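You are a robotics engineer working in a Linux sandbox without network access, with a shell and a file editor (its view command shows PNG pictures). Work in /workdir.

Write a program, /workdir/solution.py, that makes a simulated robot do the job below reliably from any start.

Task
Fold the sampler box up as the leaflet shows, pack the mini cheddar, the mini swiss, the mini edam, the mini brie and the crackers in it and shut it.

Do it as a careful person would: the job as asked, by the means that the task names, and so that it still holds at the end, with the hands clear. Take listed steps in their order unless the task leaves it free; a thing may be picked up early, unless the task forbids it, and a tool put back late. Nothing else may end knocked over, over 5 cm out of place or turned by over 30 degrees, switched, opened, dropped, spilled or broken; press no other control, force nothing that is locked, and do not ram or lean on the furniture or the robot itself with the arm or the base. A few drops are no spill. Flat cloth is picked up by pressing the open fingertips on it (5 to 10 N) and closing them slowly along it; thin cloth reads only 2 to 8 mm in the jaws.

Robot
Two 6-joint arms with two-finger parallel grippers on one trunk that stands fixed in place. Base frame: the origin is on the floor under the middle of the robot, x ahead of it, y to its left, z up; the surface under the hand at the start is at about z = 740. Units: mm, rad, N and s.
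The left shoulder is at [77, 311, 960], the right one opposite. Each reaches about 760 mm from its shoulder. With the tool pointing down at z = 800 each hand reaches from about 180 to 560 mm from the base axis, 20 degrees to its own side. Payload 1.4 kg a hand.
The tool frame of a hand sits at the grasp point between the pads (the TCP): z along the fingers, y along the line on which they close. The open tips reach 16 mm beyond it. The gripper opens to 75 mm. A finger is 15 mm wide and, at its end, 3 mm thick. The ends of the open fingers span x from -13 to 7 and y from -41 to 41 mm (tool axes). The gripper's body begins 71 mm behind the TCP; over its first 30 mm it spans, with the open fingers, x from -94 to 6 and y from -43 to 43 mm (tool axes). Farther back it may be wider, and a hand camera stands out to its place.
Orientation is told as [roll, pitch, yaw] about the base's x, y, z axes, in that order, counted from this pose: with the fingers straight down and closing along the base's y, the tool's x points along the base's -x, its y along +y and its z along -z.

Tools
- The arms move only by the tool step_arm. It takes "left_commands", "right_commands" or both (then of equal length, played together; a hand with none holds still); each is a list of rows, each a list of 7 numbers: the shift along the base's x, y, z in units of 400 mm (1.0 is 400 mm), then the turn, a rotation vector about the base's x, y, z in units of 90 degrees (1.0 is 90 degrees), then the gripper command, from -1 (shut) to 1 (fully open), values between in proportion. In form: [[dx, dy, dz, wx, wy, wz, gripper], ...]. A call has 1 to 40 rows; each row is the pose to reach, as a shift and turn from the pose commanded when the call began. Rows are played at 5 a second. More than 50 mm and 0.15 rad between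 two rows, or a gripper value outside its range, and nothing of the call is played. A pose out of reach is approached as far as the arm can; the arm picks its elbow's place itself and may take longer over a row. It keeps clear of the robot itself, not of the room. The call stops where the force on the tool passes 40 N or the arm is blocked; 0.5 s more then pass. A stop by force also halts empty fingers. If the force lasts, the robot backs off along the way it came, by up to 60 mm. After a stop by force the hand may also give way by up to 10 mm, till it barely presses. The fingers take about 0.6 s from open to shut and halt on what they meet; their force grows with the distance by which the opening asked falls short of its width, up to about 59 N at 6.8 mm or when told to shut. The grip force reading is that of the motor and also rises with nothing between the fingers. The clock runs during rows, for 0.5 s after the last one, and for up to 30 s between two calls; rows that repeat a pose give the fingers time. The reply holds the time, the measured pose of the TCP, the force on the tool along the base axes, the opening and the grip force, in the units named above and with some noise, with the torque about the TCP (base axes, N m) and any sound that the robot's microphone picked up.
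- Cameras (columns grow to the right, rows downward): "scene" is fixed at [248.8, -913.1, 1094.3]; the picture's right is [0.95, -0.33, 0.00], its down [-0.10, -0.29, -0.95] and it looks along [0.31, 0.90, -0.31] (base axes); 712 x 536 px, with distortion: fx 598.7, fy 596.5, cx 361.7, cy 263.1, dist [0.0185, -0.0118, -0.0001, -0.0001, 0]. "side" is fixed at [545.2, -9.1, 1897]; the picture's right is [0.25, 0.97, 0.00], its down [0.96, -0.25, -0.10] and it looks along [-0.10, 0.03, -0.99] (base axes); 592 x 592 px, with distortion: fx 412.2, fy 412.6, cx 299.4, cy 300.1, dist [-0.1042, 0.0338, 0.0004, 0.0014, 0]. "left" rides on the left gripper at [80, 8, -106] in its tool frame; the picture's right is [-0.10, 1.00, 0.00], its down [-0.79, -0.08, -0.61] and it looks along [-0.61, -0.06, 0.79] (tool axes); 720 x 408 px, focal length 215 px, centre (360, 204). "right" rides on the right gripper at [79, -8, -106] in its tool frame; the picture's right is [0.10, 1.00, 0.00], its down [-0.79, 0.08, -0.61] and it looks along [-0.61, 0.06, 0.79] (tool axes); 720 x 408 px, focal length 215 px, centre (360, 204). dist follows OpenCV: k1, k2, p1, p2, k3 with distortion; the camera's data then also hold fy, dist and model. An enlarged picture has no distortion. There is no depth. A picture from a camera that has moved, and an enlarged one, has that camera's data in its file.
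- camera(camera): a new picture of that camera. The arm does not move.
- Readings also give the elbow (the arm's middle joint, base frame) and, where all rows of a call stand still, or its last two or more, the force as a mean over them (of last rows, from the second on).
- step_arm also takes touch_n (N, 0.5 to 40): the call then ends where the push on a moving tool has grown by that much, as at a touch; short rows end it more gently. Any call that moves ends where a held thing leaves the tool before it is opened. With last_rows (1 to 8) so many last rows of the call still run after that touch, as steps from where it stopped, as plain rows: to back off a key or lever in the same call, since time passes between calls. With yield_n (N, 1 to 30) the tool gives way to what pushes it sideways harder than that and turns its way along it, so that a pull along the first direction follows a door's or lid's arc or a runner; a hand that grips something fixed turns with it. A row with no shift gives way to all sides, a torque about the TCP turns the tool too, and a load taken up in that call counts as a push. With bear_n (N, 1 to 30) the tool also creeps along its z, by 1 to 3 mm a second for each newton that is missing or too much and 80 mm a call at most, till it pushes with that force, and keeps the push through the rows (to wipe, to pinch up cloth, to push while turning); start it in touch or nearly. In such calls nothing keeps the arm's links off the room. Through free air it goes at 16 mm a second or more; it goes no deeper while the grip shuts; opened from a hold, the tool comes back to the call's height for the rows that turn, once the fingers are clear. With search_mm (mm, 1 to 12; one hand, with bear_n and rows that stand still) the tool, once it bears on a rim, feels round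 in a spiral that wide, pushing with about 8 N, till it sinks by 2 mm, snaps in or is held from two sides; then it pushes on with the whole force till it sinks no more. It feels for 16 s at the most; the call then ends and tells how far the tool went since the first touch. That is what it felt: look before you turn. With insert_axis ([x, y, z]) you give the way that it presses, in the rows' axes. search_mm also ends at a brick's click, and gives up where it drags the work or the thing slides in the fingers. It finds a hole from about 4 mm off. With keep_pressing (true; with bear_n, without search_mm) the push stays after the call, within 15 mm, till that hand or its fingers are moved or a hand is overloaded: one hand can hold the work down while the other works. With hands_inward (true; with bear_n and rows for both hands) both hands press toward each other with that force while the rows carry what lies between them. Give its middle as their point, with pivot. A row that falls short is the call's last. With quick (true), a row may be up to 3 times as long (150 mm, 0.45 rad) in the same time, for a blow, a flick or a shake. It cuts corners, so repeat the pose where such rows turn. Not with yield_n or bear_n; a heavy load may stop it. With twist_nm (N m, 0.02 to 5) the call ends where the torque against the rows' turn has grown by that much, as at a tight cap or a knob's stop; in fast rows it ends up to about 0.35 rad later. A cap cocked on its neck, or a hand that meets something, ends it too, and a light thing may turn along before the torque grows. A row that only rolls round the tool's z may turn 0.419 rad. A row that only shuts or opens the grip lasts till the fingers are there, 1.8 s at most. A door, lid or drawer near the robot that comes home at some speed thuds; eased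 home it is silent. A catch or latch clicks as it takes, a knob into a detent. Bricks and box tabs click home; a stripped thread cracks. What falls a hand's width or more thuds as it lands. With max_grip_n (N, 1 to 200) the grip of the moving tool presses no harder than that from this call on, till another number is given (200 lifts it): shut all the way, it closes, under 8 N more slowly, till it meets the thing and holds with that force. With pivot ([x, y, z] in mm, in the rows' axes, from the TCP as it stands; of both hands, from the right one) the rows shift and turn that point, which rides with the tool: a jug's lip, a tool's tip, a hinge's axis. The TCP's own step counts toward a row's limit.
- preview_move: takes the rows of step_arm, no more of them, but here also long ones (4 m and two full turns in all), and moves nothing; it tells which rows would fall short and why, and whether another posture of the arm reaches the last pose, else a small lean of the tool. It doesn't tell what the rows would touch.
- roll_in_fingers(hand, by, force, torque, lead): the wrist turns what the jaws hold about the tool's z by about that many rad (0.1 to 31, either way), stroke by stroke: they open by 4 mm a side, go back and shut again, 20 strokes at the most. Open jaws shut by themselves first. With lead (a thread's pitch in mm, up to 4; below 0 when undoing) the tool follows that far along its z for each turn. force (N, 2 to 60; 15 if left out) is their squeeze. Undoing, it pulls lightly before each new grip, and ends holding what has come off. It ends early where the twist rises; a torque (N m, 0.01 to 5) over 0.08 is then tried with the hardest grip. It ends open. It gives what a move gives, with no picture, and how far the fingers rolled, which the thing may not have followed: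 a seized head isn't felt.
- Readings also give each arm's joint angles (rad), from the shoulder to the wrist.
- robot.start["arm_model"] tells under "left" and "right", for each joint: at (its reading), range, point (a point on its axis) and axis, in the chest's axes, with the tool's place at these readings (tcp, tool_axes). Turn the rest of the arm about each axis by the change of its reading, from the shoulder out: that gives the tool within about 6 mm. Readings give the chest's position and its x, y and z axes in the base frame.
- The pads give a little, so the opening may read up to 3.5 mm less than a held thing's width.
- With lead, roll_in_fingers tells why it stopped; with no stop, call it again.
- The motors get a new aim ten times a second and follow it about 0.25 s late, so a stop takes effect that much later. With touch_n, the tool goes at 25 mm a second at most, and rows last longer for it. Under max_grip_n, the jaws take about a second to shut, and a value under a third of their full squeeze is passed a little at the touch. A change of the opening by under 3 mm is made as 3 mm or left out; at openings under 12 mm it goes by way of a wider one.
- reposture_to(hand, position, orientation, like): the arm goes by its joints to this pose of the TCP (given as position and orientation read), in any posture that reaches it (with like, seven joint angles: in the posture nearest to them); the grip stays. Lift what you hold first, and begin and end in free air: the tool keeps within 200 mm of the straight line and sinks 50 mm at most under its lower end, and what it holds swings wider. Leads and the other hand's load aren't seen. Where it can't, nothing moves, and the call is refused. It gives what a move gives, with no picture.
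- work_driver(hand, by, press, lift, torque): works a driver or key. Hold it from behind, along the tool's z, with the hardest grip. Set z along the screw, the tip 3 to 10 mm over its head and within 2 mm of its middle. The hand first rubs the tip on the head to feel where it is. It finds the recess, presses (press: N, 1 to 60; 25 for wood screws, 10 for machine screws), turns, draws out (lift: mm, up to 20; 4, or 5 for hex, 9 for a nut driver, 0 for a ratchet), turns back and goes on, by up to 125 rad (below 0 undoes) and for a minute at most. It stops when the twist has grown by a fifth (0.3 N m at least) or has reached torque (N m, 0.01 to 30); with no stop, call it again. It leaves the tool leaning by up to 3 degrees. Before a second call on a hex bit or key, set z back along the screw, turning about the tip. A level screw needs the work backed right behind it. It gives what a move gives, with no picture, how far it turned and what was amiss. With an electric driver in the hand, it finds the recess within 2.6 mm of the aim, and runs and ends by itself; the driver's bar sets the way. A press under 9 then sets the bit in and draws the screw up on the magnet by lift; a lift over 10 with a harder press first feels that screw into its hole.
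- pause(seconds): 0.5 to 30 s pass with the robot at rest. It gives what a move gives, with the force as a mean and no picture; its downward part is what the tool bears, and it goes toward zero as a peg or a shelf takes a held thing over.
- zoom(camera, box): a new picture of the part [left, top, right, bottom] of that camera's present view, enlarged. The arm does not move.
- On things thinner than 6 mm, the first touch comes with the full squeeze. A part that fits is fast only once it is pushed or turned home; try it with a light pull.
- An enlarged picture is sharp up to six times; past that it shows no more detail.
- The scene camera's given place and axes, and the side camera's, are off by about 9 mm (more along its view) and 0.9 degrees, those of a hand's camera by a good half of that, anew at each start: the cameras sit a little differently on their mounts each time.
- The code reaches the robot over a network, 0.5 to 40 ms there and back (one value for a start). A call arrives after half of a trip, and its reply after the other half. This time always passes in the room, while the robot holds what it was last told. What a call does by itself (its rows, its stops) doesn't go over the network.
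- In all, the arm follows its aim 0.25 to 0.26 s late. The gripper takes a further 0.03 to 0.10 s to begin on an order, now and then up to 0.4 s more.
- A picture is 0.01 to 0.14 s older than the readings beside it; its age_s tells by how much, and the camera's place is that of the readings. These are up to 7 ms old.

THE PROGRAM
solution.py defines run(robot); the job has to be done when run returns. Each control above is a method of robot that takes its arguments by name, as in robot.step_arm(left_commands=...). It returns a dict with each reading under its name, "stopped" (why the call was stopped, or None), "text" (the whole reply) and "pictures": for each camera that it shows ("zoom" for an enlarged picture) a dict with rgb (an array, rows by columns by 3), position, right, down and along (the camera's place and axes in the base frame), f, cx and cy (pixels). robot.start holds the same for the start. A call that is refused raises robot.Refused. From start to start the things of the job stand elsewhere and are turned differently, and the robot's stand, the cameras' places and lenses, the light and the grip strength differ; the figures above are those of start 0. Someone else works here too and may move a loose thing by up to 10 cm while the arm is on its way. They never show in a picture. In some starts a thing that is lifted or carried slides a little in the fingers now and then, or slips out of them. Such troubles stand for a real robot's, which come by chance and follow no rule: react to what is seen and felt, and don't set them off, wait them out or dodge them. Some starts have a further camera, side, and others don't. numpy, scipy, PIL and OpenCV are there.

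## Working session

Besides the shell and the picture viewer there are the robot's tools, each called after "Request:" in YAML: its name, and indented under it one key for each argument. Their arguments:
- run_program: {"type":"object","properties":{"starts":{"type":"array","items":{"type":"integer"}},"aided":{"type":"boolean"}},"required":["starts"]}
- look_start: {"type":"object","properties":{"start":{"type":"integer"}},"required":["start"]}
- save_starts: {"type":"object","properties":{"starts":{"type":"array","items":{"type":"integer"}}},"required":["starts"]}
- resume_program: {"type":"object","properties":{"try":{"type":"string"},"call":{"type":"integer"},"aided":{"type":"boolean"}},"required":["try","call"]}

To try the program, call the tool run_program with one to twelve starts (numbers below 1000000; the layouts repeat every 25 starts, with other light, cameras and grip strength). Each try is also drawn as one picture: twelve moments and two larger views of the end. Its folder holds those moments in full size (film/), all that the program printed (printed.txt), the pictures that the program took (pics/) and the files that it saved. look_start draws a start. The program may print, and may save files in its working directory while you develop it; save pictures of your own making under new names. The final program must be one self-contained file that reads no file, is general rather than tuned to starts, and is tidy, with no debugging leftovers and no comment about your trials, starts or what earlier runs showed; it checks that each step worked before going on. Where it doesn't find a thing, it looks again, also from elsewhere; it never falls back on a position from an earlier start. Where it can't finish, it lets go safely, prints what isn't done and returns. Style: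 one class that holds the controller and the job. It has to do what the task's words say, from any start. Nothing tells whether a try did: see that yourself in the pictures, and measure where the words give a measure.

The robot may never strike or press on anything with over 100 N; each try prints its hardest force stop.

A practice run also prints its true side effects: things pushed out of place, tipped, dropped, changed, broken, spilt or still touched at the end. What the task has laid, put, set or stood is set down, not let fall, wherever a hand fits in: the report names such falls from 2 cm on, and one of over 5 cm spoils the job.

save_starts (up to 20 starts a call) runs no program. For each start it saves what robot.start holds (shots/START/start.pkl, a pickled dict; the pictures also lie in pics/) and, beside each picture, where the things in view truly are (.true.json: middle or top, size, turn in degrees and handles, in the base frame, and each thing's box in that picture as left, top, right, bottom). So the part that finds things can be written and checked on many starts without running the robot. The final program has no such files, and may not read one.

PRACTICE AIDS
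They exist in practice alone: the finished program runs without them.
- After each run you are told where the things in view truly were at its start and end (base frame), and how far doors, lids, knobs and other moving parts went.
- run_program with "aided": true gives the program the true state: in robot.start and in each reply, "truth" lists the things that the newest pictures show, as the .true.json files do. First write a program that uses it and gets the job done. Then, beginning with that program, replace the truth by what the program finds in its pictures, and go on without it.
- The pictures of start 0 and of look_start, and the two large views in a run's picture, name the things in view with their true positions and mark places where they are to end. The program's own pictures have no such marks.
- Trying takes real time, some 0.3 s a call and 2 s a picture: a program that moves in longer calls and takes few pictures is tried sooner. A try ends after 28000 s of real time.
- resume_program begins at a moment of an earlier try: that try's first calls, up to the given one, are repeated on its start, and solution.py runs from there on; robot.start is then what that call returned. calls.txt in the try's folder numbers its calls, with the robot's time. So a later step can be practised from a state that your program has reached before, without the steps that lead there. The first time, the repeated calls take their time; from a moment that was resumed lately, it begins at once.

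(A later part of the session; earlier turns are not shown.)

```bash
cd /workdir; cat src/strokes.py
```

```text
from planner import *

# Panels that begin flat on the table: their length, and the stretch of their crease where the fingers fit.
FLAT_FOLDS = {"side": (53.3, (-80, 80)), "wing": (45.0, (220, 312)), "flap": (44.5, (-65, 65)), "inner": (51.3, (-22, 22))}
CREASE_MOMENT = 265.0
LIFT_TOP = 48.0
CREASED = 105.0
# Rolling the front wall: its angle, the inner wall's angle to it, the finger's reach along that, the push inward and down.
# At the end the tabs scrape along the floor, so the fingers go down to them.
ROLLING = [(0, 0, 30, 0, 0), (48, 76, 30, 3, 2), (60, 82, 30, 3, 2), (72, 80, 30, 4, 1), (82, 75, 31, 5, 1), (90, 72, 33, 6, 1),
           (90, 85, 35, 4, 3), (90, 100, 37, 2, 5), (90, 112, 38, 2, 5), (90, 125, 40, 2, 6), (90, 137, 44, 3, 7), (90, 147, 49, 3, 7),
           (90, 155, 53, 3, 5), (90, 164, 51, 3, 0), (90, 172, 49, 3, -2)]
FLIPS, PITCHES = spread((1, -1)), (-15, 0, 15, 30)
GRIPS = {(flip, pitch): 0.015 * abs(pitch) for flip in FLIPS for pitch in (-30, -15, 0, 15, 28, 38, 47)}


class Strokes(Planner):
    # ---- strokes on the box

    def crease(self, name, along=0.0):
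        """A point on a crease, the way out along the unfolded panel and the way that the panel folds."""
        panel = PANELS[name]
        R, t = self.frames()[panel.parent]
        return t + apply(R, panel.point + np.abs(panel.axis) * along), R @ panel.out, R[:, 2]

    def edge_key(self, name, edge, angles, R, gap, touch, force, depth, clear=0.0, step=6.0, slope=0.0):
        """The finger, reaching depth past a point on a panel's edge, pushes on its outer face."""
        axes, origin = self.frames(**angles)[name]
        normal, radial = axes[..., 2], axes @ PANELS[name].out
        across, corner = np.cross(radial, normal), origin + apply(axes, edge - UP * CARD / 2)
        down = apply(turn(across * rad(-slope)), unit(R[..., 2] - across * dot(R[..., 2], across)))
        by_tip = dot(down, normal) > 0
        down, facing = np.where(by_tip, -radial, down), np.where(by_tip, normal, np.cross(down, across))
        slant = np.maximum(np.arccos(np.clip(dot(facing, normal), -1, 1)) - rad(25), 0)
        return key(corner + depth * down - clear * facing, R, gap, force * (normal - np.tan(slant) * radial), step, touch, angles)

    def pin_options(self, h, panel, spots, blocks, force=24.0):
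        """The open fingers hold a panel down on the table."""
        def family(spot, heading, pitch):
            R, point = hand_axes(AHEAD, pitch=pitch, skew=heading), self.spot(panel, spot[:, :1], spot[:, 1:], 2.5)
            on = key(point, R, 65, touch=(low_corner(pitch), 0))
            return [raised(on, 65), raised(on, 6), raised(on, -1, step=4), key(point, R, 65, -force * UP, touch=(low_corner(pitch), 0))]

        spots = {spot: cost for spot, cost in spots.items() if self.spot(panel, *spot)[0] > self.table[0][0] + 40}
        choices = {"spot": spots, "heading": spread(range(0, 360, 24)), "pitch": spread(PITCHES, 0.008)}
        flat = [name for name, (axes, _) in self.frames().items() if name in ("base", "lid", "back", "front", "top") and axes[2, 2] > 0.99]
        return self.options(h, family, choices, flat, blocks=self.obstacles() + blocks, keep=200, need=7)

    def pinned(self, strokes, panel, spots, cost=None):
        """The best stroke of either hand, with the other hand holding a panel down."""
        plans = []
        for h in HANDS:
            options = strokes(h)
            plans.append(self.best_pair(options, options and self.pin_options(OTHER[h], panel, spots, self.swept(options[0].keys)), cost))
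        return best_plan(plans)

    def lift_options(self, h, name):
        """One fingertip holds the card down by a crease, the other nips the panel's edge and lifts it, twice."""
        length, stretch = FLAT_FOLDS[name.strip("+-")]
        (_, out, up), inside, wide = self.crease(name), 12.0, length + 22

        def reach(angle):
            outward, upward = inside + length * cos(angle) + 0.5 * sin(angle), length * sin(angle) - 0.5 * cos(angle) - 2.5
            return outward * out + upward * up, np.degrees(np.arctan2(upward, outward))

        def family(along, flip, pitch):
            inner = self.crease(name, along)[0] - inside * out + 2.5 * up

            def pose(angle, lift, force, outer_force, gap=None, since=0, **more):
                span, slope = reach(angle)
                R = hand_axes(out, reach(since)[1] - reach(0)[1] - slope + 2 * (outer_force > 0), pitch, flip)
                return key(inner + lift * up, R, gap or norm(span), -(force + outer_force) * up, touch=(low_corner(pitch), -flip),
                           angles={name: angle}, couple=np.cross(span, -outer_force * up), **more)

            def nip(since, angles):
                return ([pose(0, 0, 22, 5, wide), pose(0, 0, 22, 5, opening=0)]
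                        + [pose(a, 0, 28, -ramp(a, since, since + 15) * CREASE_MOMENT / length, since=since, opening=0) for a in angles]
                        + [pose(angles[-1] / 2, 0, 15, 0, since=since, opening=0), pose(angles[-1] / 2, 0, 4, 0, wide, since)])

            return ([pose(0, 65, 0, 0, wide), pose(0, 6, 0, 0, wide, step=10), pose(0, -2, 0, 0, wide, step=3)]
                    + nip(0, (1.5, 3, 5, 7, 9, 12, 15, 18, 22)) + nip(6, np.r_[8, 10, 13, 17, np.linspace(22, LIFT_TOP, 5)])
                    + [pose(LIFT_TOP / 2, 65, 0, 0, wide, 6, step=18)])

        def cost(along):
            """The inner finger needs the table under it, and the outer one must not catch on the table's edge."""
            hinge, edge = self.crease(name, along)[0][0], self.table[0][0]
            caught = hinge + (length + 18) * out[0] < edge < hinge + length * out[0] + 6
            return 0.001 * abs(along) + 2.5 * caught + 5 * (hinge - inside * out[0] < edge + 8)

        choices = {"along": {along: cost(along) for along in np.linspace(*stretch, 5)}, "flip": FLIPS, "pitch": spread(PITCHES, 0.03)}
        return self.options(h, family, choices, (name, PANELS[name].parent, "front"))

    def plan_lift(self, name):
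        return self.plan_alone(lambda h: self.lift_options(h, name))

    def fold_options(self, h, name, top):
        """A pad under a lifted edge pushes the panel over to top degrees and eases it back."""
        length, stretch = FLAT_FOLDS[name.strip("+-")]
        panel, start, out = PANELS[name], self.angles[name], self.outward(name)

        def need(angle):
            """The force that the crease takes, and more where a side's ears meet the floor."""
            return 5.2 * ramp(angle, start, max(start + 12, 2.2 * start - 25)) + (name in SIDES) * (0.8 * (angle > 60) + 0.45 * max(angle - 131, 0))

        def family(along, flip, skew, lean, pitch):
            edge = panel.point + np.abs(panel.axis) * along + length * panel.out
            depth = np.clip((length * sin(start) - 2) / cos(lean), 4, 10)

            def pose(angle, force, **more):
                R = hand_axes(out, lean + (np.clip(lean, 0, 12) - lean) * ramp(angle, 60, 130), pitch, flip, skew)
                return self.edge_key(name, edge, {name: angle}, R, 75 - 33 * ramp(angle, 45, 90), (low_corner(pitch), flip), force,
                                     depth + (10 - depth) * ramp(angle + lean, 75, 100), **more)

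            near = raised(pose(start, 0, clear=9), 9 * sin(lean), out * (2 + depth * sin(np.maximum(lean, 0))), 10)
            away = raised(pose(rest_angle(top) + 4, 0, clear=3), 12, step=8)
            angles = np.maximum.accumulate([start + 6, start + 14, 40, 55, 70, *np.linspace(90, top, 6)])
            return ([raised(near, 65), near, pose(start, 0, step=4)] + [pose(angle, need(angle)) for angle in angles]
                    + [pose(0.85 * top, 2, step=10), pose(0.7 * top, 0.5, step=10), away, raised(away, 40)])

        choices = {"along": spread(np.linspace(*stretch, 5), 0.001), "flip": FLIPS, "skew": spread((-15, 0, 15), 0.06),
                   "lean": spread((-5, 5, 15, 28), 0.03, 28), "pitch": spread(PITCHES, 0.012)}
        return self.options(h, family, choices, (name,))

    def plan_fold(self, name, top):
        panel = PANELS[name]
        middle, along = ACROSS * 251 * (panel.parent == "lid"), np.abs(panel.axis)
        spots = {tuple((middle + a * panel.out + b * along)[:2]): 0.002 * (10 - a) for a in (-55, -20, 10) for b in (-70, -35, 0, 35, 70)}
        return self.pinned(lambda h: self.fold_options(h, name, top), panel.parent, spots,
                           lambda stroke, pin: ((stroke.pick["along"] - along[:2] @ pin.pick["spot"]) / 90) ** 2)

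    def ear_options(self, h, name, top):
        """One finger sweeps an ear inward; the other, outside the wall, pinches it on to top degrees."""
        side = PANELS[name].parent
        sx, sy, out = PANELS[side].out[0], PANELS[name].out[1], self.outward(side)
        rest, first = self.angles[side], self.angles[name]

        def family(lean, pitch, flip, skew):
            R = hand_axes(out, lean, pitch, flip, skew)
            corner = np.where(dot(R[..., 0], self.outward(name)) < 0, 5, np.minimum(0.4 * pitch - 18, -5))

            def pose(angle, wall, clear, force=0.0, step=6.0):
                angles = {name: angle, side: wall}
                point = self.spot(name, sx * (120 + 9 * ramp(angle, 10, 80)), sy * (148 - 16 * ramp(angle, 25, 95)), -CARD / 2 - clear, **angles)
                return key(point, R, 20 + 38 * ramp(angle, 0, 90), force * self.frames(**angles)[name][0][:, 2], step, (corner, -flip), angles)

            def pinch(angle, gap, **more):
                angles = {name: angle, side: 90 - lean}
                point = self.spot(side, sx * 129, sy * (98.2 - 34 * abs(cos(angle))), -CARD / 2, **angles)
                return key(point, R, gap, touch=(corner, flip), angles=angles, **more)

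            near, away = pose(first, rest, 24, step=9), raised(pinch(120, 75), 0, 20 * out)
            sweep = np.maximum((first / 2 + 5, 15, 30, 45, 60, 80, 100, 120), first)
            return ([raised(near, 50), near, pose(first, rest, 9)]
                    + [pose(angle, min(rest + 3, 88), np.interp(angle, [0, 90, 120], [9, 4, 0]), 1.2, 7) for angle in sweep]
                    + [pinch(125, 36), pinch(top, 2 * CARD + 34 * sin(top), opening=0), pinch(120, 40), away, raised(away, 50)])

        choices = {"lean": spread((-10, 0, 10, 20), 0.02, 15), "pitch": spread(PITCHES, 0.015), "flip": FLIPS, "skew": spread((-15, 0, 15), 0.04)}
        return self.options(h, family, choices, (name, side), leeway=9)

    def plan_ear(self, name, top):
        spots = {(x, PANELS[name].out[1] * y): 0.4 * ((y - 120) / 90) ** 2 for x in (-50, 0, 50) for y in (-20, 20, 60, 115)}
        return self.pinned(lambda h: self.ear_options(h, name, top), "base", spots)

    def raise_options(self, h):
        """The back of the shut fingers, under the inner wall's lifted edge, pushes the front wall up."""
        out, start = self.outward("front"), self.angles
        depth = np.clip(self.spot("inner", 0, -212.6, -CARD / 2)[2] - TABLE - 5, 3, 10)

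        def family(along, flip, lean, pitch):
            def pose(front, bend, force, clear=0, step=10):
                angles = {"front": max(front, start["front"]), "top": start["top"] + bend, "inner": start["inner"] + bend}
                return self.edge_key("inner", vec(along, -214, 0), angles, hand_axes(out, lean, pitch, flip), 0, (low_corner(pitch), -flip),
                                     force, depth + (21 - depth) * ramp(front, 5, 40), clear + 3, step, slope=-17)

            near, away = pose(0, 0, 0, clear=9), pose(32, 5, 0, clear=14)
            return ([raised(near, 65), near, pose(0, 0, 0, step=4)]
                    + [pose(front, min(front / 2, 7), 3 * ramp(front, 0, 10), step=8) for front in (5, 12, 25, 40, 60, 82)]
                    + [pose(55, 7, 0), away, raised(away, 45, 30 * out)])

        choices = {"along": spread((-50, -15, 15, 50), 0.004), "flip": FLIPS, "lean": spread((28, 35), 0.03, 35), "pitch": spread(PITCHES, 0.02)}
        return self.options(h, family, choices, pressed=ROLLED)

    def crease_options(self, h):
        """The pads clamp the inner wall together with the narrow top, so that the top's own crease has to give."""
        out, start = self.outward("front"), self.angles
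        first = 90 - sum(start[name] for name in ROLLED)

        def family(along, flip, pitch):
            def pose(front, lean, gap, back=0.0, force=0.0, **more):
                R, angles = hand_axes(out, lean, pitch, flip), {"front": front, "top": 90 - lean - front, "inner": 0}
                axes, origin = self.frames(front=front)["front"]
                return key(origin + apply(axes, vec(along, -154.7, 0)) + back * (cos(lean) * UP + sin(lean) * out), R, gap, -force * axes[:, 2],
                           touch=(low_corner(pitch) / 2, 0), angles=angles, couple=force * 50 * np.cross(out, UP), **more)

            front, rest = start["front"], 90 - 28 - rest_angle(CREASED)
            bends = [pose(front + u * (20 - front), first + u * (70 - CREASED - first), CARD, force=6 * (u > 0), opening=0) for u in np.linspace(0, 1, 6)]
            return ([pose(front, first, 44, 90), pose(front, first, 44, 25, step=12), pose(front, first, 24), *bends, pose(28, rest, CARD, opening=0),
                     pose(28, rest, 40, 6), pose(28, rest, 40, 85, step=15)])

        choices = {"along": spread((-40, -15, 15, 40), 0.002), "flip": FLIPS, "pitch": spread((-15, 0, 15), 0.04)}
        return self.options(h, family, choices, pressed=ROLLED)

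    def astride_key(self, along, flip, pitch, height, gap=3 * CARD, force=0.0, **more):
        return key(self.spot("base", along, -98.3, height), hand_axes(self.outward("front"), 0, pitch, flip), gap, -force * UP,
                   touch=(low_corner(pitch), 0), angles=dict.fromkeys(ROLLED, 90), **more)

    def roll_options(self, h):
        """One fingertip leads the inner wall, and rolls it over the ears once the other has stood the front wall up; both pinch it home."""
        out, start = self.outward("front"), self.angles

        def family(along, flip, lean, pitch):
            def pose(front, over, reach, inward=0.0, down=0.0, clear=0.0, **more):
                front, over = max(front, start["front"]), max(over, start["top"] + start["inner"])
                angles = {"front": front, "top": min(0.7 * over, 80), "inner": over - min(0.7 * over, 80)}
                point = self.spot("inner", along, -161.3 - reach, -CARD / 2 - clear - 3 * max(cos(front + over - 60), 0), **angles)
                span = self.spot("front", along, -143, -CARD / 2 - clear, **angles) - point
                tilt = np.clip(np.degrees(np.arctan2(-span[..., 2:], dot(span, out))), 0, lean)
                gap = np.maximum(dot(span, out) / cos(tilt), -span[..., 2:] / np.maximum(sin(tilt), 0.01))
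                return key(point, hand_axes(out, tilt, pitch, flip), np.minimum(gap, 72), -inward * out - down * UP,
                           touch=(low_corner(pitch), -flip), angles=angles, **more)

            near, astride = pose(0, 0, 30, clear=12, step=10), partial(self.astride_key, along, flip, pitch)
            return ([raised(near, 50, 30 * out), near] + [pose(*row) for row in ROLLING]
                    + [astride(height, force=force, opening=0) for height, force in ((8, 0), (5, 12), (8, 0))]
                    + [astride(10, 36), astride(80, 36, step=15)])

        choices = {"along": spread((-50, -25, 0, 25, 50), 0.002), "flip": FLIPS, "lean": spread((35, 40, 45), 0.05, 45), "pitch": spread(PITCHES, 0.02)}
        return self.options(h, family, choices, ("base",), (*ROLLED, *EARS[:2]))

    def seat_options(self, h):
        """The pads, shut lightly on the rolled wall, slide down it and drag its tabs into their slots."""
        def family(along, flip, pitch):
            astride = partial(self.astride_key, along, flip, pitch)
            return ([astride(110, 36), astride(65, 36, step=15), astride(22, 36, step=10)]
                    + [astride(height, force=force, opening=0) for height, force in ((22, 0), (6, 27), (8, 0))]
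                    + [astride(10, 36), astride(80, 36, step=15)])

        choices = {"along": spread((-45, 0, 45), 0.003), "flip": FLIPS, "pitch": spread(PITCHES, 0.02)}
        return self.options(h, family, choices, ("base",), (*ROLLED, *EARS[:2]))

    def press_options(self, h):
        """The fingertips, set across the rolled wall's top, press its tabs home."""
        def family(along, flip, skew):
            point, R = self.spot("base", along, -95.0, 56), hand_axes(self.outward("side+"), flip=flip, skew=skew)
            on = key(point, R, 20, step=4)
            return [raised(on, 55), raised(on, 8), *(key(point, R, 20, -force * UP) for force in (4, 11, 18, 25, 31)), on, raised(on, 55)]

        choices = {"along": spread((-40, 0, 40), 0.003), "flip": FLIPS, "skew": spread((-12, 0, 12), 0.03)}
        return self.options(h, family, choices, pressed=(*ROLLED, *EARS[:2]))

    def plan_alone(self, strokes):
        return best_alone(stroke for h in HANDS for stroke in strokes(h))

    def plan_front(self, strokes):
        spots = {(x, y): 0.004 * y for x in (-55, -25, 0, 25, 55) for y in (20, 40, 60)}
        return self.pinned(strokes, "base", spots, lambda stroke, pin: 0.5 * ((stroke.pick["along"] - pin.pick["spot"][0]) / 60) ** 2)

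    def prop_options(self, h, wing):
        """A light grip on a wing bends the back wall up, with the lid; the wing turns between the pads."""
        out, hinge = self.outward(wing), frame_at(self.place)[0][:, 0]

        def family(flip, pitch, along):
            def pose(back, gap=3, **more):
                angles = {"back": back, "lid": min(back / 2, 8)}
                R = turn(hinge * rad(pitch * back / 60)) @ hand_axes(out, 90 - self.angles[wing], 0, flip)
                return key(self.spot(wing, PANELS[wing].out[0] * 117, along, **angles) + R[..., 2] * 4, R, gap, angles=angles, step=14, **more)

            first = max(self.angles["back"], 0)
            near, rest = pose(first, 36), pose(12, 36)
            return ([raised(near, 80), raised(near, 35), near] + [pose(max(back, first), opening=0) for back in (0, 10, 25, 42, 60, 35, 12)]
                    + [rest, raised(rest, 50)])

        return self.options(h, family, {"flip": FLIPS, "pitch": spread((0, 15, 30), 0.005), "along": spread((240, 270, 300), 0.002, 300)}, pressed=WINGS)

    def plan_prop(self):
        spots = {(x, y): -0.002 * y for x in (-50, 0, 50) for y in (-55, -30, 0)}
        return self.pinned(lambda h: [stroke for wing in WINGS for stroke in self.prop_options(h, wing)], "base", spots)

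    def swing_options(self, h, top, release):
        """A pad under the lid's end swings the back wall upright and the lid on to top degrees."""
        out, back, lid = self.outward("back"), self.angles["back"], self.angles["lid"]
        upright, top = min(lid + 12, max(top, lid)), max(top, lid)

        def family(along, flip, skew, lean, pitch):
            R = hand_axes(out, lean, pitch, flip, skew)

            def pose(back, lid, clear=0.0):
                return self.edge_key("lid", vec(along, 349, 0), {"back": back, "lid": lid}, R, 75, (low_corner(pitch), flip), 0,
                                     15 + 10 * ramp(back, 15, 40), clear, 14)

            near, away = pose(back, lid, 15), pose(34, rest_angle(top) - 3, 25)
            return ([raised(near, 50, 40 * out), near] + [pose(back + u * (91 - back), lid + u * (upright - lid)) for u in np.linspace(0, 1, 6)]
                    + [pose(91, angle) for angle in np.linspace(upright, top, 7)[1:]]
                    + release * [pose(70, (top + rest_angle(top)) / 2), away, raised(away, 30, 20 * out)])

        choices = {"along": spread((-62, -30, 0, 30, 62), 0.002), "flip": FLIPS, "skew": spread((-20, 0, 20), 0.02),
                   "lean": spread((35, 45, 55), 0.01, 45), "pitch": spread((-20, 0, 20, 40), 0.01)}
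        return self.options(h, family, choices, ("lid", "flap"))

    def plan_swing(self):
        spots = {(x, y): -0.002 * y for x in (-50, 0, 50) for y in (-70, -50)}
        return self.pinned(lambda h: self.swing_options(h, 13, True), "base", spots)

    def tuck_options(self, h):
        """One fingertip takes over the half-shut lid, the other folds the flap in; the first then presses the lid home."""
        out, rest = self.outward("front"), self.angles["flap"]

        def family(along, flip, pitch, slant):
            def on_lid(lid, flap, behind, slant, clear=0.0, force=0.0, step=6.0):
                angles = {"back": 90, "lid": lid, "flap": flap}
                return key(self.spot("lid", along, 347.5 - behind, -CARD / 2 - clear, **angles), hand_axes(out, slant + lid - 90, pitch, flip),
                           75, -force * UP, step, (low_corner(pitch), -flip), angles)

            def on_flap(lid, flap, reach, force, clear):
                angles = {"back": 90, "lid": lid, "flap": flap}
                gap = np.minimum((reach * sin(flap) + CARD / 2 + clear) / sin(slant), 75)
                return key(self.spot("flap", along, 347.5 + reach, -CARD / 2, **angles), hand_axes(out, slant + lid - 90, pitch, flip), gap,
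                           force * self.frames(**angles)["flap"][0][:, 2], 5, (low_corner(pitch), flip), angles)

            near, home = on_lid(58, rest, 20, 60, 12), on_lid(91, 90, 40, 18, force=7)
            return [raised(near, 45, 15 * out), near, on_lid(62, rest, 20, 56, step=4),
                    on_lid(63, rest, 20, 22), on_flap(63, rest, 31, 0, 0), on_flap(64, (rest + 108) / 2, 30, 2, 2), on_flap(66, 108, 30, 3.2, 4),
                    on_flap(73, 108, 30, 3.2, 4), on_flap(79, 105, 28, 3, 2),
                    on_lid(80, 97, 40, 18), on_lid(86, 95, 40, 18, force=3), home, pushing(home, 0), raised(pushing(home, 0), 55)]

        choices = {"along": spread((-50, -25, 0, 25, 50), 0.003), "flip": FLIPS, "slant": spread((36, 45), 0.02, 36),
                   "pitch": spread((-30, *PITCHES), 0.01)}
        return self.options(h, family, choices, ("lid", "flap"), ROLLED)

    def brace_options(self, h, wall, along):
        """The shut fingers stand against the upright front or back wall."""
        out, angles = self.outward(wall), {"back": 90, "lid": 60}
        point = self.spot(wall, along, PANELS[wall].out[1] * 141, -CARD / 2 - 3, **angles)

        def family(tilt, spin, skew):
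            R = hand_axes(out, tilt, skew=skew) @ turn(UP * rad(spin))
            near = key(point + 14 * out, R, 0, step=12, angles=angles)
            return [raised(near, 55, 35 * out), near] + [key(point, R, 0, -force * out, 4, angles=angles) for force in (0, 7)]

        choices = {"tilt": spread((28, 38, 48, 58), 0.01, 38), "spin": spread(range(0, 360, 45)), "skew": spread((-25, 0, 25), 0.01)}
        return self.options(h, family, choices, (wall, "lid"), (*SIDES, *EARS, "top", "inner"))

    def plan_shut(self):
        rear = "right" if self.outward("back")[1] < 0 else "left"
        takeover = self.best_pair(self.tuck_options(OTHER[rear]), self.swing_options(rear, 58, False), during=slice(3))
        if not takeover.strokes:
            return takeover
        tuck, swing = takeover.strokes
        pairs = [self.best_pair([stroke], self.brace_options(OTHER[stroke.hand], wall, stroke.pick["along"]))
                 for stroke, wall in ((swing, "front"), (tuck, "back"))]
        return changed(min(takeover, *pairs, key=lambda pair: pair.score), strokes=[*pairs[0].strokes, *pairs[1].strokes])

    def shift_options(self, h, wall, places):
        """The fingers take an upright wall and slide the box through places."""
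        panel, thickness = PANELS[wall], 9 if wall == "front" else CARD

        def family(along, flip, pitch):
            def astride(place, gap, **more):
                there = self.supposing(place=place)
                R, t = there.frames()[wall]
                point = t + apply(R, panel.point + np.abs(panel.axis) * along + 33 * panel.out + UP * (thickness - CARD) / 2)
                return key(point, hand_axes(there.outward(wall), 90 - self.angles[wall], pitch, flip), gap, **more)

            first, last = astride(places[0], 40, step=12), astride(places[-1], 40)
            return ([raised(first, 60), raised(first, 30), first] + [astride(place, thickness, opening=0, step=10) for place in places]
                    + [last, raised(last, 60)])

        choices = {"along": spread((-40, 0, 40), 0.005, 0 if wall == "front" else 40), "flip": FLIPS, "pitch": spread(PITCHES, 0.01)}
        return self.options(h, family, choices, pressed=PANELS)

    def standing_walls(self):
        return ["front"] if self.latched else [side for side in SIDES if self.angles[side] > 65]

    def plan_shift(self, places):
        return best_alone(stroke for h in HANDS for wall in self.standing_walls() for stroke in self.shift_options(h, wall, places))

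    def supposing(self, **fields):
        """A copy of the present knowledge with something changed, to plan with."""
        other = copy(self)
        vars(other).update(fields)
        return other

    # ---- strokes on the goods

    def grasp_options(self, h, name, places, grips=GRIPS, packed=False, keep=40):
        """The open hand comes down on an item at one of the places; in the box it has less room to spare."""
        item, (floor, height, spare, margin) = ITEMS[name], (CARD, 85, 8, -3) if packed else (0, 60, 24, 1)

        def family(place, grip):
            (axes, origin), flip, pitch = frame_at(place), grip[:, :1], grip[:, 1:]
            R, corner = hand_axes(axes[..., 1], 0, pitch, flip), low_corner(pitch)
            point = origin + axes[..., 0] * item.grip + UP * (floor + 5) + R[..., 0] * (corner + 2) + R[..., 2] * LEVEL * 7 / cos(pitch)
            down = key(point, R, item.width + spare, step=10, touch=(corner, 0))
            return [raised(down, height), raised(down, 28, step=14), down]

        return self.options(h, family, {"place": places, "grip": grips}, ("base",), blocks=self.obstacles(name, margin), keep=keep)

    def graspable(self, h, name, places, grips=GRIPS):
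        return {tuple(o.pick["place"]) for o in self.grasp_options(h, name, places, grips, keep=1000) if o.margin > 1}

    def plan_move(self, name, places, packed=False):
        """The best grasp and set-down, by either hand, that bring an item to one of the places ({place: cost})."""
        plans = []
        for h in HANDS:
            picks = {tuple(o.pick["grip"]): o for o in self.grasp_options(h, name, {tuple(self.items[name]): 0})}
            for put in self.grasp_options(h, name, places, {grip: o.cost - merit(min(o.margin, 1)) for grip, o in picks.items()}, packed):
                pick = picks[tuple(put.pick["grip"])]
                plans.append(plan_of([pick, put], min(pick.margin, put.margin), pick.cost + places[tuple(put.pick["place"])]))
        return best_plan(plans)

    def fetch_options(self, h, name, goals):
        """The fingertips on an item's top slide it to one of the goals ({place: cost})."""
        axes, origin = frame_at(self.items[name])
        top = origin + axes[:, 0] * ITEMS[name].grip + UP * ITEM_HEIGHT
        inward = unit((self.arms[h].points[0] - top) * LEVEL)

        def family(goal, tilt, spin):
            R, way = hand_axes(inward, tilt) @ turn(UP * rad(spin)), frame_at(goal)[1] - origin
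            near, last = key(top + 10 * UP, R, 0, step=12), key(top + way, R, 0)
            slide = [key(top + way * u, R, 0, 2 * (u > 0) * unit(way) - 4 * UP, 9) for u in np.linspace(0, 1, 4)]
            return [raised(near, 45, 15 * inward), near, key(top, R, 0, step=4), *slide, last, raised(last, 50)]

        choices = {"goal": goals, "tilt": spread((0, 12, 25, 35, 45, 55, 62, 69), 0.02, 12), "spin": spread(range(0, 360, 45))}
        return self.options(h, family, choices, blocks=self.obstacles(name))
```

```bash
cd /workdir; cat src/planner.py; sed -n 285,483p src/vision.py
```

```text
from rig import *


class Planner(Rig):
    # ---- planning

    def frames(self, **angles):
        return panel_frames(self.place, {**self.angles, **angles})

    def spot(self, name, x, y, z=0.0, **angles):
        R, t = self.frames(**angles)[name]
        return t + apply(R, vec(x, y, z))

    def outward(self, name):
        """The way out from a panel's crease when it lies flat."""
        return frame_at(self.place)[0] @ PANELS[name].out

    def obstacles(self, but=None, margin=1.0):
        return self.furniture + [block for name, place in self.items.items() if name not in (but, self.carrying)
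                                 for block in item_blocks(name, place, margin)]

    def options(self, h, family, choices, touched=(), pressed=(), blocks=None, keep=40, leeway=7, need=4):
        """The best strokes of a family, over all combinations of its choices ({name: {value: cost}}).

        The fingertips may meet the touched panels, and the whole hand the pressed ones."""
        index = np.indices([len(values) for values in choices.values()]).reshape(len(choices), -1)
        if not index.size:
            return []
        picks = {name: np.reshape(list(values), (len(values), -1))[i].astype(float) for (name, values), i in zip(choices.items(), index)}
        costs = sum(np.array(list(values.values()))[i] for values, i in zip(choices.values(), index))
        for old in self.shunned:
            if old.hand == h and old.pick.keys() == picks.keys():
                costs = costs + 1.5 * np.mean([(values == old.pick[name]).all(1) for name, values in picks.items()], 0) ** 2
        keys, arm = family(**picks), self.arms[h]

        def gathered(name, *shape):
            return np.stack([np.broadcast_to(getattr(k, name), (len(costs), *shape)) for k in keys], 1)

        R, gap = gathered("R", 3, 3), gathered("gap", 1)
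        p = gathered("tip", 3) - apply(R, gathered("offset", 3))
        q, room = inverse(arm, p, R)
        leads = push_offsets(arm, q, gathered("push", 6))
        sent, costs = q + leads - arm.offset, costs + 2 * np.abs(leads).max((1, 2))
        smooth = np.abs(np.diff(q, axis=1)).max((1, 2)) < 1
        margin = np.where(smooth, np.minimum(room, joint_room(arm, sent) + 0.05).min(1) / 0.12, -1)
        live = np.flatnonzero(margin > 0)
        live = live[np.argsort(costs[live] - merit(margin[live]))][:6 * keep]
        if not len(live):
            return []
        room = np.minimum(*(chest_room(arm_balls(self.nominal[h], c[live])).min(1) for c in (sent, q - arm.offset))) * need / 22
        blocks = self.obstacles() if blocks is None else blocks
        for i, k in enumerate(keys):
            centres, radii = hand_balls(p[live, i], R[live, i], gap[live, i])
            room = np.minimum(room, (centres[..., 2] - radii - TABLE)[:, ~IS_TIP].min(1))
            low, high = centres.min(0) - radii[:, None] - 10, centres.max(0) + radii[:, None] + 10
            panels = [(panel_block(name, frame), name in touched)
                      for name, frame in self.frames(**key_row(k, live).angles).items() if name not in pressed]
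            for block, touch in panels + [(block, False) for block in blocks]:
                middle, size = np.atleast_2d(block[1]), np.abs(block[0]) @ block[2]
                near = ((low < (middle + size).max(0)) & (high > (middle - size).min(0))).all(1) & ~(IS_TIP & touch)
                if near.any():
                    room = np.minimum(room, block_room(block, centres[:, near], radii[near]).min(1) + leeway * touch)
        margin[live] = np.minimum(margin[live], room / need)
        return [SimpleNamespace(hand=h, keys=[key_row(k, i) for k in keys], q=q[i], sent=sent[i], margin=margin[i], cost=costs[i],
                                pick={name: values[i].squeeze()[()] for name, values in picks.items()})
                for i in live[np.argsort(costs[live] - merit(margin[live]))][:keep] if margin[i] > 0]

    def swept(self, keys):
        """Blocks that fill the room which the panels pass through during a stroke."""
        last, blocks = self.frames(), []
        for k in keys:
            for name, frame in self.frames(**k.angles).items():
                if np.abs(frame[0] - last[name][0]).max() > 0.15:
                    R, middle, half = panel_block(name, frame)
                    blocks.append((R, middle, half + 4))
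                    last[name] = frame
        return blocks

    def best_pair(self, movers, holders, cost=None, during=slice(None)):
        """The stroke and the other hand's hold that go best together."""
        best = plan_of()
        if not movers or not holders:
            return best
        models = {"q": self.arms, "sent": self.nominal}
        held = {name: arm_balls(arms[holders[0].hand], np.array([getattr(o, name)[-1] for o in holders])) for name, arms in models.items()}
        for mover in movers:
            margin = np.minimum(mover.margin, [o.margin for o in holders])
            costs = mover.cost + np.array([o.cost + (cost(mover, o) if cost else 0) for o in holders])
            live = np.flatnonzero(merit(margin) - costs > best.score)
            if len(live):
                for name, spare in (("q", 0), ("sent", 25)):
                    q, (centres, radii) = getattr(mover, name)[during], held[name]
                    some = q[np.linspace(0, len(q) - 1, 5).astype(int)]
                    room = apart(arm_balls(models[name][mover.hand], some), (centres[live, None], radii)).min(1)
                    margin[live] = np.minimum(margin[live], (room - spare) / 22)
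                i = live[(merit(margin) - costs)[live].argmax()]
                best = best_plan([best, plan_of([mover, holders[i]], margin[i], costs[i])])
        return best

    def transit_room(self, h, q, gap):
        """Free room of postures (..., 6) from the table, the box, other things, the chest and the other arm."""
        arm, other = self.arms[h], OTHER[h]
        links, (p, R) = arm_balls(arm, q), forward(arm, q)[:2]
        centres, radii = hand_balls(p, R, gap)
        centres, radii = np.concatenate([centres, links[0][..., 3:13, :]], -2), np.r_[radii, links[1][3:13] - 12]
        if self.carrying:
            centres, radii = np.concatenate([centres, (p + 5 * R[..., 2])[..., None, :]], -2), np.r_[radii, 38]
        room = np.minimum((centres[..., 2] - radii).min(-1) - TABLE - 10, chest_room(links) + 18)
        for posture, spare in ((self.joints(other), 0), (self.command[other] + self.arms[other].offset, 25)):
            room = np.minimum(room, apart(links, arm_balls(self.arms[other], posture)) - spare)
        for block in self.obstacles() + [panel_block(name, frame) for name, frame in self.frames().items()]:
            low = (centres[..., 2] - radii).min(-1) < block[1][2] + np.abs(block[0][2]) @ block[2] + 25
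            room[low] = np.minimum(room[low], block_room(block, centres[low], radii).min(-1))
        return room

    def way_to(self, h, goal, gap):
        """Joint angles that lead to a posture through free air, round about where the straight way is too tight."""
        start, limits = self.joints(h), self.arms[h].range
        u = np.linspace(0, 1, 12)[:, None]
        ends = self.transit_room(h, np.array([start, goal]), gap)
        need = np.minimum(25, np.minimum(ends[0] - 3 + np.linspace(0, 120, 24), ends[1] - 3 + np.linspace(120, 0, 24)))
        best = (-np.inf, None)
        for scatter in (0, 0.15, 0.3, 0.5, 0.8):
            count = 40 if scatter else 1
            drift = self.chance.normal(0, scatter, (count, 6)) + scatter * np.array([0, -0.8, 0.5, 0, 0, 0])
            vias = np.clip(start + self.chance.uniform(0.2, 0.8, (count, 1)) * (goal - start) + drift, limits[:, 0] + 0.1, limits[:, 1] - 0.1)
            ways = np.concatenate([start + u * (vias[:, None] - start), vias[:, None] + u * (goal - vias[:, None])], 1)
            score = np.minimum((self.transit_room(h, ways, gap) - need).min(1), 0) - norm(drift)
            best = max(best, (score.max(), vias[score.argmax()]), key=lambda b: b[0])
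            if best[0] > -2.5:
                break
        self.tightest = best[0]
        return np.vstack([self.joint_line(h, start, best[1]), self.joint_line(h, best[1], goal)])

    def travel(self, h, goal, gap=None, hold=0):
        gap, self.arms[h].stand = self.opening[h] if gap is None else gap, self.stands[h]
        path = self.way_to(h, goal, max(gap, self.opening[h]))
        self.pushes[h], self.trim[h] = np.zeros(6), np.zeros(6)
        self.play({h: (self.commands_for(h, path), gap)}, hold)
        if hold:
            self.learn(h, self.read_joints(h) - (goal - path[-min(len(path), 4)]), unloaded=True)

    def parked(self, h):
        """A posture beside the work, from which the hand's camera sees it and which hides it from no other."""
        side = np.sign(self.arms[h].points[0][1])
        return inverse(self.nominal[h], vec(280, 390 * side, TABLE + 280), hand_axes(ACROSS, 7 * side, 33, skew=-18 * side))[0]

    def is_parked(self, h, slack=0.08):
        return np.abs(self.joints(h) - self.parked(h)).max() < slack

    def stand_by(self, *hands):
        for h in hands or HANDS:
            if not self.is_parked(h):
                self.travel(h, self.parked(h), hold=1)
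            if h in self.adrift and not hands:
                self.anchor(h, self.command[h])

    def escape(self, h):
        """Where no planned way is accepted: go up as far as the arm will, and on by a way of the robot's own."""
        rise = min(TABLE + 220 - self.read_pose(h)[0][2], 160)
        if rise > 0:
            self.call("step_arm", **{h + "_commands": [[0, 0, rise * u / 400, 0, 0, 0, self.opening[h] / 37.5 - 1] for u in np.linspace(0.1, 1, 10)]})
        self.command[h], self.pushes[h], self.trim[h] = self.read_joints(h), np.zeros(6), np.zeros(6)
        self.anchor(h, self.parked(h))

    def withdraw(self, h, *shifts, gap=None):
        """Take the push off a hand and move it straight by the shifts."""
        p, R = self.pose(h)
        self.trim[h] = np.zeros(6)
        here = key(p + R[:, 2] * TIP, R, self.opening[h], step=14)
        opened = changed(here, opening=here.gap if gap is None else gap)
        self.follow({h: [here]}, 1)
        self.follow({h: [opened] * (1 if gap is None else 3) + [raised(opened, 0, shift) for shift in np.cumsum(shifts, 0)]})
    points, directions = rims_of(frames, names, stride)
    return stride * sum((rim_match(view, view.edges[blur], points, directions) * shown).sum(1)
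                        for view, shown in zip(views, in_sight(views, frames, points)))


def rim_match(view, edges, points, directions):
    """How well an edge in the picture follows each piece of a rim."""
    uv = project(view.picture, view.pose, points)
    along = project(view.picture, view.pose, points + directions) - uv
    length = norm(along) + 1e-6
    (tx, ty), (xx, xy, yy, known) = np.moveaxis(along, -1, 0) / length, np.moveaxis(sample(edges, uv), -1, 0)
    across = ty * ty * xx - 2 * tx * ty * xy + tx * tx * yy
    weight = np.minimum(length * norm(points - view.pose[1]) / view.picture["f"], 1) * in_view(view.picture, view.pose, points, uv=uv)
    return weight * (1.3 * across - 0.3 * (xx + yy) - 0.1 * known)


def scan(state, choices, rate, pull=0.0):
    """The best state among all combinations of the choices ({entry: values}); pull is the cost of a change."""
    states = np.tile(state, (1 + np.prod([len(values) for values in choices.values()]), 1))
    states[1:, [ENTRIES.index(name) for name in choices]] = list(product(*choices.values()))
    frames = frames_of(states)
    sunk = sum(np.maximum(TABLE - 2 - outline_of(name, frame)[..., 2].min(-1), 0) for name, frame in frames.items() if name not in EARS)
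    bent = np.minimum(np.abs(states[:, 3:]), 2).sum(1)
    return states[(rate(frames) - pull * np.sqrt(np.abs(states - state)).sum(1) - 5 * sunk - 2 * bent).argmax()]


def around(state, count, **steps):
    choices = {name: state[ENTRIES.index(name)] + step * np.arange(-count, count + 1) for name, step in steps.items()}
    return {name: np.unique(values.clip(*RANGES[name][:2])) if name in RANGES else values for name, values in choices.items()}


def find_place(views, state, steps):
    """The state with the box's place searched for, in the steps from far to near."""
    images = [view.card - view.table for view in views]
    for step in steps:
        rate = partial(cover_score, views, images, stride=8) if step > 5 else partial(rim_score, views, 3.0 if step > 1 else 0.8, stride=5)
        state = scan(state, around(state, 2, x=step, y=step, yaw=step / 4), partial(rate, names=PANELS), 0.1)
    return state


def find_angles(views, state, names):
    """The state with the named creases, the first of which carries the others, searched for over their whole range."""
    moving, stride = subtree(names[0]), 2 * len(names) - 1
    others = {name: frame for name, frame in panel_frames(*meaning(state)).items() if name not in moving}
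    images = [view.card * (1.3 - silhouette(view, others)) - 0.3 - 0.7 * view.table for view in views]

    def rate(frames):
        return cover_score(views, images, frames, moving, stride) + rim_score(views, 3.0, frames, moving, stride)

    return scan(state, {name: np.arange(*RANGES[name]) for name in names}, rate, 1.0)


def correct_aim(view, state, reach=rad(0.6)):
    """Shift the picture of a camera whose aim is a little off so that it fits the box."""
    def shifted(shift):
        return changed(view, picture={**view.picture, "cx": view.picture["cx"] + shift[0], "cy": view.picture["cy"] + shift[1]})

    frames = frames_of(state[None])
    for blur, step in ((3.0, reach / 2), (0.8, reach / 6)):
        shifts = view.picture["f"] * step * np.array(list(product(range(-2, 3), repeat=2)))
        view.picture = max(map(shifted, shifts), key=lambda other: rim_score([other], blur, frames, PANELS, 3)[0]).picture


def fit_to_box(view, state, pivot, chance):
    """The shift, and the turn about a pivot, that the box seems to have in a close view, and the share of its rims that then match."""
    frames = frames_of(state[None])
    points, directions = rims_of(frames, PANELS)
    shown = next(in_sight([view], frames, points)) & in_view(view.picture, view.pose, points) & (norm(points - pivot) < 330)
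    points, directions = points[shown] - pivot, directions[shown]
    if len(points) < 40:
        return np.zeros(3), np.zeros(3), 1.0
    weights, scales = 1 / (0.5 + norm(points) / 200), np.r_[3, 3, 3, rad([0.8] * 3)]
    mean, cloud = np.zeros(6), np.eye(6)
    for blur in [3.0] * 5 + [0.8] * 9:
        trials = chance.multivariate_normal(mean, cloud, 120)
        axes = turn(trials[:, 3:] * scales[3:]).transpose(0, 2, 1)
        match = rim_match(view, view.edges[blur], points @ axes + (pivot + trials[:, :3] * scales[:3])[:, None], directions @ axes)
        best = np.argsort(0.7 * (trials ** 2).sum(1) - match @ weights)[:24]
        cloud = 0.3 * cloud + 0.7 * (trials[best] - mean).T @ (trials[best] - mean) / len(best)
        mean = trials[best].mean(0)
    return *np.split(mean * scales, 2), match[best].mean()


def track_box(views, state):
    """The box's state, from a guess; the views with loose aim are corrected on the way."""
    for steps in ((30, 15, 8, 4, 2), (4, 2)):
        state = find_place(views, state, steps)
        for names in (*zip(SIDES), ("front", "inner"), ("back", "lid"), *zip((*EARS, *WINGS, "flap"))):
            state = find_angles(views, state, names)
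    for blur, step in ((3.0, 2.0), (0.8, 0.8)):
        for view in views:
            if view.loose:
                correct_aim(view, state, rad(0.3 * step))
        state = find_place(views, state, [0.6 * step])
        for levers in ({"front": 1, "inner": 0.5}, {"back": 1.5, "lid": 1.2}, *({name: 0.8} for name in (*SIDES, *EARS, *WINGS, "flap"))):
            rate = partial(rim_score, views, blur, names=subtree(next(iter(levers))), stride=2 * len(levers) - 1)
            state = scan(state, around(state, 5, **{name: step / lever for name, lever in levers.items()}), rate, 0.2)
    return state


# ------------------------------------------------------------------ finding the goods


def item_marks(item, spacing=4.0):
    """Points that fill an item's top and sides, and for each the normal times the share of the top's area that it stands for."""
    outline, marks = item.outline.astype(np.float32), []
    for a, b in zip(outline, np.roll(outline, -1, 0)):
        count = int(norm(b - a) * ITEM_HEIGHT / spacing ** 2)
        marks += [[*(a + u * (b - a)), v * ITEM_HEIGHT, *(unit(b - a)[::-1] * [1, -1]), 0] for u, v in scattered(count)]
    spots = outline.min(0) + np.ptp(outline, axis=0) * scattered(np.ptp(outline, axis=0).prod() // spacing ** 2)
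    top = [[x, y, ITEM_HEIGHT, 0, 0, 1] for x, y in spots if cv2.pointPolygonTest(outline, (x, y), False) > 0]
    marks = np.array(marks + top, np.float32)
    return marks[:, :3], marks[:, 3:] / len(top)


ITEM_MARKS = {name: item_marks(item) for name, item in ITEMS.items()}


def hidden_by(view, balls, blocks):
    """The pixels that balls and blocks cover."""
    mask = np.zeros(view.card.shape, np.uint8)
    for centre, radius in zip(*balls):
        depth = (centre - view.pose[1]) @ view.pose[0][:, 2]
        if depth > 3 * radius:
            cv2.circle(mask, project(view.picture, view.pose, centre).astype(int).tolist(), int(view.picture["f"] * radius / depth), 1, -1)
    for axes, middle, half in blocks:
        corners = project(view.picture, view.pose, middle + np.array(list(product((-1, 1), repeat=3))) * half @ axes.T)
        cv2.fillConvexPoly(mask, cv2.convexHull(np.clip(corners, -9000, 9000).astype(np.int32)), 1)
    return mask


def item_evidence(view, frames, hidden):
    """For each item, how much each pixel speaks for it: its own colours do, and those of the table and the box's floor against."""
    warm, sallow, total = view.warm, view.sallow, view.total
    golden, lemon = ramp(sallow, 0.11, 0.14), ramp(sallow - 1.9 * warm, -0.02, 0.02)
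    own = {"crackers": ramp(sallow, -0.06, -0.09), "edam": ramp(warm, 0.11, 0.16) * ramp(sallow, 0.035, 0.015),
           "brie": ramp(sallow, -0.005, -0.02) * ramp(sallow, -0.08, -0.06) * ramp(total, 280, 360) * ramp(warm, 0.03, 0),
           "swiss": golden * lemon, "cheddar": golden * (1 - lemon)}
    card = cv2.dilate(silhouette(view, frames), np.ones((5, 5), np.uint8)) * ramp(np.hypot(warm - 0.065, sallow - 0.088), 0.06, 0.04)
    walls = silhouette(view, {name: frame for name, frame in frames.items() if frame[0][2, 2] < 0.97 or frame[1][2] > TABLE + 9})
    lit = np.maximum(ramp(total, 150, 240), ramp(np.hypot(warm, sallow), 0.06, 0.1) * ramp(total, 40, 70))
    thing = 0.6 * lit * (1 - view.table) * (1 - card) * (1 - hidden) - 0.8 * (view.table + card * (1 - walls))
    colours = sum(own.values())
    alike = {"swiss": own["cheddar"], "cheddar": own["swiss"], "crackers": own["brie"] + golden}
    return {name: (thing + 0.6 * (1 - hidden) * (2 * mine - colours + 0.7 * alike.get(name, 0))).astype(np.float32) for name, mine in own.items()}


def item_score(views, name, places, stride=1):
    """For each place, the evidence within the item's outline, summed over the views."""
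    (axes, origin), (points, normals) = frame_at(places), ITEM_MARKS[name]
    axes, origin = axes.astype(np.float32).transpose(0, 2, 1), origin.astype(np.float32)[:, None]
    points, normals = points[::stride] @ axes + origin, normals[::stride] @ axes
    return stride * sum(view.weight * (probe(view, view.goods[name], points) * np.maximum(dot(normals, unit(view.pose[1] - origin))[..., 0], 0)).sum(1)
                        for view in views)


def clutter(views, name, place):
    """How much of the same evidence there is round about a place."""
    ring = frame_at(place)[1] + turn(np.linspace(0, 2 * np.pi, 40)[:, None] * UP)[None] @ vec(70, 0, ITEM_HEIGHT / 2)
    return sum(view.weight * np.maximum(probe(view, view.goods[name], ring), 0).mean() for view in views)


def fit_item(views, name, place):
    """The best place of an item near a guess, and its score."""
    for step, turns, stride in ((6, range(-180, 180, 15), 5), (3, range(-12, 13, 4), 2), (1, range(-4, 5, 2), 1)):
        shifts = step * np.arange(-2, 3)
        places = place + np.array(list(product(shifts, shifts, rad(turns))))
        scores = item_score(views, name, places, stride)
        place = places[scores.argmax()]
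    return place, scores.max() - 2 * clutter(views, name, place)


def item_peaks(views, name, low, high, count=2, cell=6.0):
    """The likeliest spots for an item between two corners."""
    xs, ys = (np.arange(a, b, cell) for a, b in zip(low, high))
    ground = np.stack(np.broadcast_arrays(xs[:, None], ys[None], TABLE + 0.75 * ITEM_HEIGHT), -1)
    votes = sum(view.weight * np.maximum(probe(view, view.goods[name], ground), -0.3) for view in views).astype(np.float32)
    votes = cv2.blur(votes, (7, 7)) - 1.5 * cv2.blur(np.maximum(votes, 0), (25, 25))
    for _ in range(count):
        i, j = np.unravel_index(votes.argmax(), votes.shape)
        cv2.circle(votes, (int(j), int(i)), int(45 / cell), -9.0, -1)
        yield np.array([xs[i], ys[j], 0.0])


def locate_items(views, known, table):
    """Place and score of each item; no two can be at one place."""
    choices = []
    for name in ITEMS:
        fits = [fit_item(views, name, guess) for guess in ([known[name]] if name in known else [])]
        for guess in item_peaks(views, name, table[0] + 15, table[1] - 15):
            if all(norm(guess[:2] - place[:2]) > 15 for place, _ in fits):
                fits.append(fit_item(views, name, guess))
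        choices.append([(place, score + 0.25 * (name in known and i == 0)) for i, (place, score) in enumerate(fits)] + [(None, 0.0)])

    def worth(fits):
        places = [place[:2] for place, _ in fits if place is not None]
        return sum(score for _, score in fits) - 9 * sum(norm(a - b) < 28 for a, b in combinations(places, 2))

    return dict(zip(ITEMS, max(product(*choices), key=worth)))
```

```bash
cd /workdir/dev; for s in 0 1 2 4 6 7 8 10 11 12; do echo "== $s"; grep -n -E "fold the back wall" ../runs/095_start$s/log.txt | tail -1; tail -n 3 ../runs/095_start$s/log.txt | cut -c1-400; done; ls ../runs/095_start1 | head -30; df -h /workdir | tail -1
```

```text
== 0
69:@1761 t=1434 fold the back wall 3.6 r2.0 alo=0,fli=-1,ske=0,lea=45,pit=0 | l1.4 spo=[__0_-50],hea=0,pit=30
   SETBACK 3835 crackers has moved pack/carry/arrive/confirm/confirm
END Stuck('too many setbacks')
end t=3444 calls=3841 cpu=452 mb=300
== 1
69:@1836 t=1472 fold the back wall 3.6 r2.1 alo=0,fli=-1,ske=0,lea=55,pit=0 | l1.3 spo=[__0_-70],hea=0,pit=15
@2281 t=1822 shut the lid 3.5 r1.3 alo=-62,fli=-1,ske=0,lea=45,pit=0 | l2.4 til=48,spi=315,ske=0 | l2.6 alo=50,fli=1,sla=36,pit=15 | r3.9 til=48,spi=225,ske=0
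   -> back=91 lid=89 w+=82 be-=82 w-=65 TRUE flap=86 TRUE w+=94 TRUE (407,21,170)
end t=1910 calls=2405 cpu=185 mb=306
== 2
74:@1879 t=1474 fold the back wall 3.6 r2.0 alo=0,fli=-1,ske=0,lea=45,pit=0 | l1.3 spo=[__0_-70],hea=0,pit=15
@2565 t=2007 shut the lid 1.6 r4.3 alo=-62,fli=-1,ske=0,lea=45,pit=20 | l2.0 til=58,spi=315,ske=25 | l1.3 alo=25,fli=1,sla=36,pit=30 | r3.5 til=28,spi=180,ske=-25
   -> (531,-213,147) off [ 110.4 -194.6  -33.9] back=93 lid=85 flap=98 w+=81 be-=96 w-=34 TRUE w+=89 TRUE flap=64 TRUE back=87
end t=2103 calls=2715 cpu=204 mb=380
== 4
125:@2464 t=1993 fold the back wall 3.6 r2.1 alo=0,fli=-1,ske=0,lea=45,pit=0 | l1.4 spo=[__0_-50],hea=0,pit=30
   SETBACK 4615 cheddar has moved pack/carry/arrive/confirm/confirm
END Stuck('too many setbacks')
end t=3543 calls=4621 cpu=585 mb=339
== 6
60:@1590 t=1253 fold the back wall 3.6 r2.1 alo=0,fli=-1,ske=0,lea=45,pit=0 | l1.2 spo=[__0_-70],hea=0,pit=15
@2525 t=1949 shut the lid -2.1 r2.3 alo=62,fli=1,ske=-20,lea=45,pit=0 | l3.0 til=48,spi=270,ske=0 | l1.8 alo=-50,fli=1,sla=36,pit=0 | r4.1 til=48,spi=90,ske=-25
   -> (412,83,185) off [3.5 7.  3.4] lid=88 flap=8 w+=80 w-=72 TRUE w+=88 TRUE w-=90
end t=2047 calls=2657 cpu=193 mb=380
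== 7
64:@1728 t=1328 fold the back wall 3.6 r2.0 alo=-62,fli=-1,ske=0,lea=55,pit=20 | l3.0 spo=[__0_-50],hea=0,pit=15
@2349 t=1851 find all the goods -inf 
END Stuck('find all the goods')
end t=1851 calls=2383 cpu=195 mb=414
== 8
70:@1849 t=1433 fold the back wall 3.6 r2.1 alo=0,fli=-1,ske=0,lea=45,pit=0 | l1.4 spo=[__0_-70],hea=0,pit=15
   SETBACK 3989 swiss has moved pack/relocate/fetch/arrive/confirm/confirm
END Stuck('too many setbacks')
end t=3426 calls=3995 cpu=492 mb=306
== 10
69:@1834 t=1409 fold the back wall 3.6 r2.1 alo=-30,fli=-1,ske=0,lea=45,pit=0 | l1.2 spo=[__0_-70],hea=0,pit=15
   SETBACK 4045 cheddar has moved pack/relocate/carry/arrive/confirm/confirm
END Stuck('too many setbacks')
end t=3077 calls=4051 cpu=523 mb=301
== 11
75:@2028 t=1520 fold the back wall 3.6 r2.0 alo=-62,fli=-1,ske=0,lea=55,pit=20 | l3.0 spo=[__0_-50],hea=0,pit=15
@2256 t=1701 fetch the crackers 3.1 r4.1 goa=[_577_-358____2],til=45,spi=90
END Stuck('fetch the crackers')
end t=1701 calls=2262 cpu=155 mb=353
== 12
78:@2036 t=1643 fold the back wall 3.6 r2.0 alo=-30,fli=-1,ske=0,lea=45,pit=0 | l1.3 spo=[__0_-70],hea=0,pit=15
@2334 t=1910 find all the goods -inf 
END Stuck('find all the goods')
end t=1910 calls=2368 cpu=235 mb=421
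calls.txt
film
film.png
log.txt
moves.pkl
obs.pkl
pics
printed.txt
solution.py
state1031.pkl
state1072.pkl
state109.pkl
state1172.pkl
state1203.pkl
state1234.pkl
state1259.pkl
state1294.pkl
state1392.pkl
state1472.pkl
state1503.pkl
state1550.pkl
state1585.pkl
state1663.pkl
state1700.pkl
state1772.pkl
state1836.pkl
state1904.pkl
state191.pkl
state1945.pkl
state1986.pkl
/dev/vda        252G   15G   67G  18% /
```

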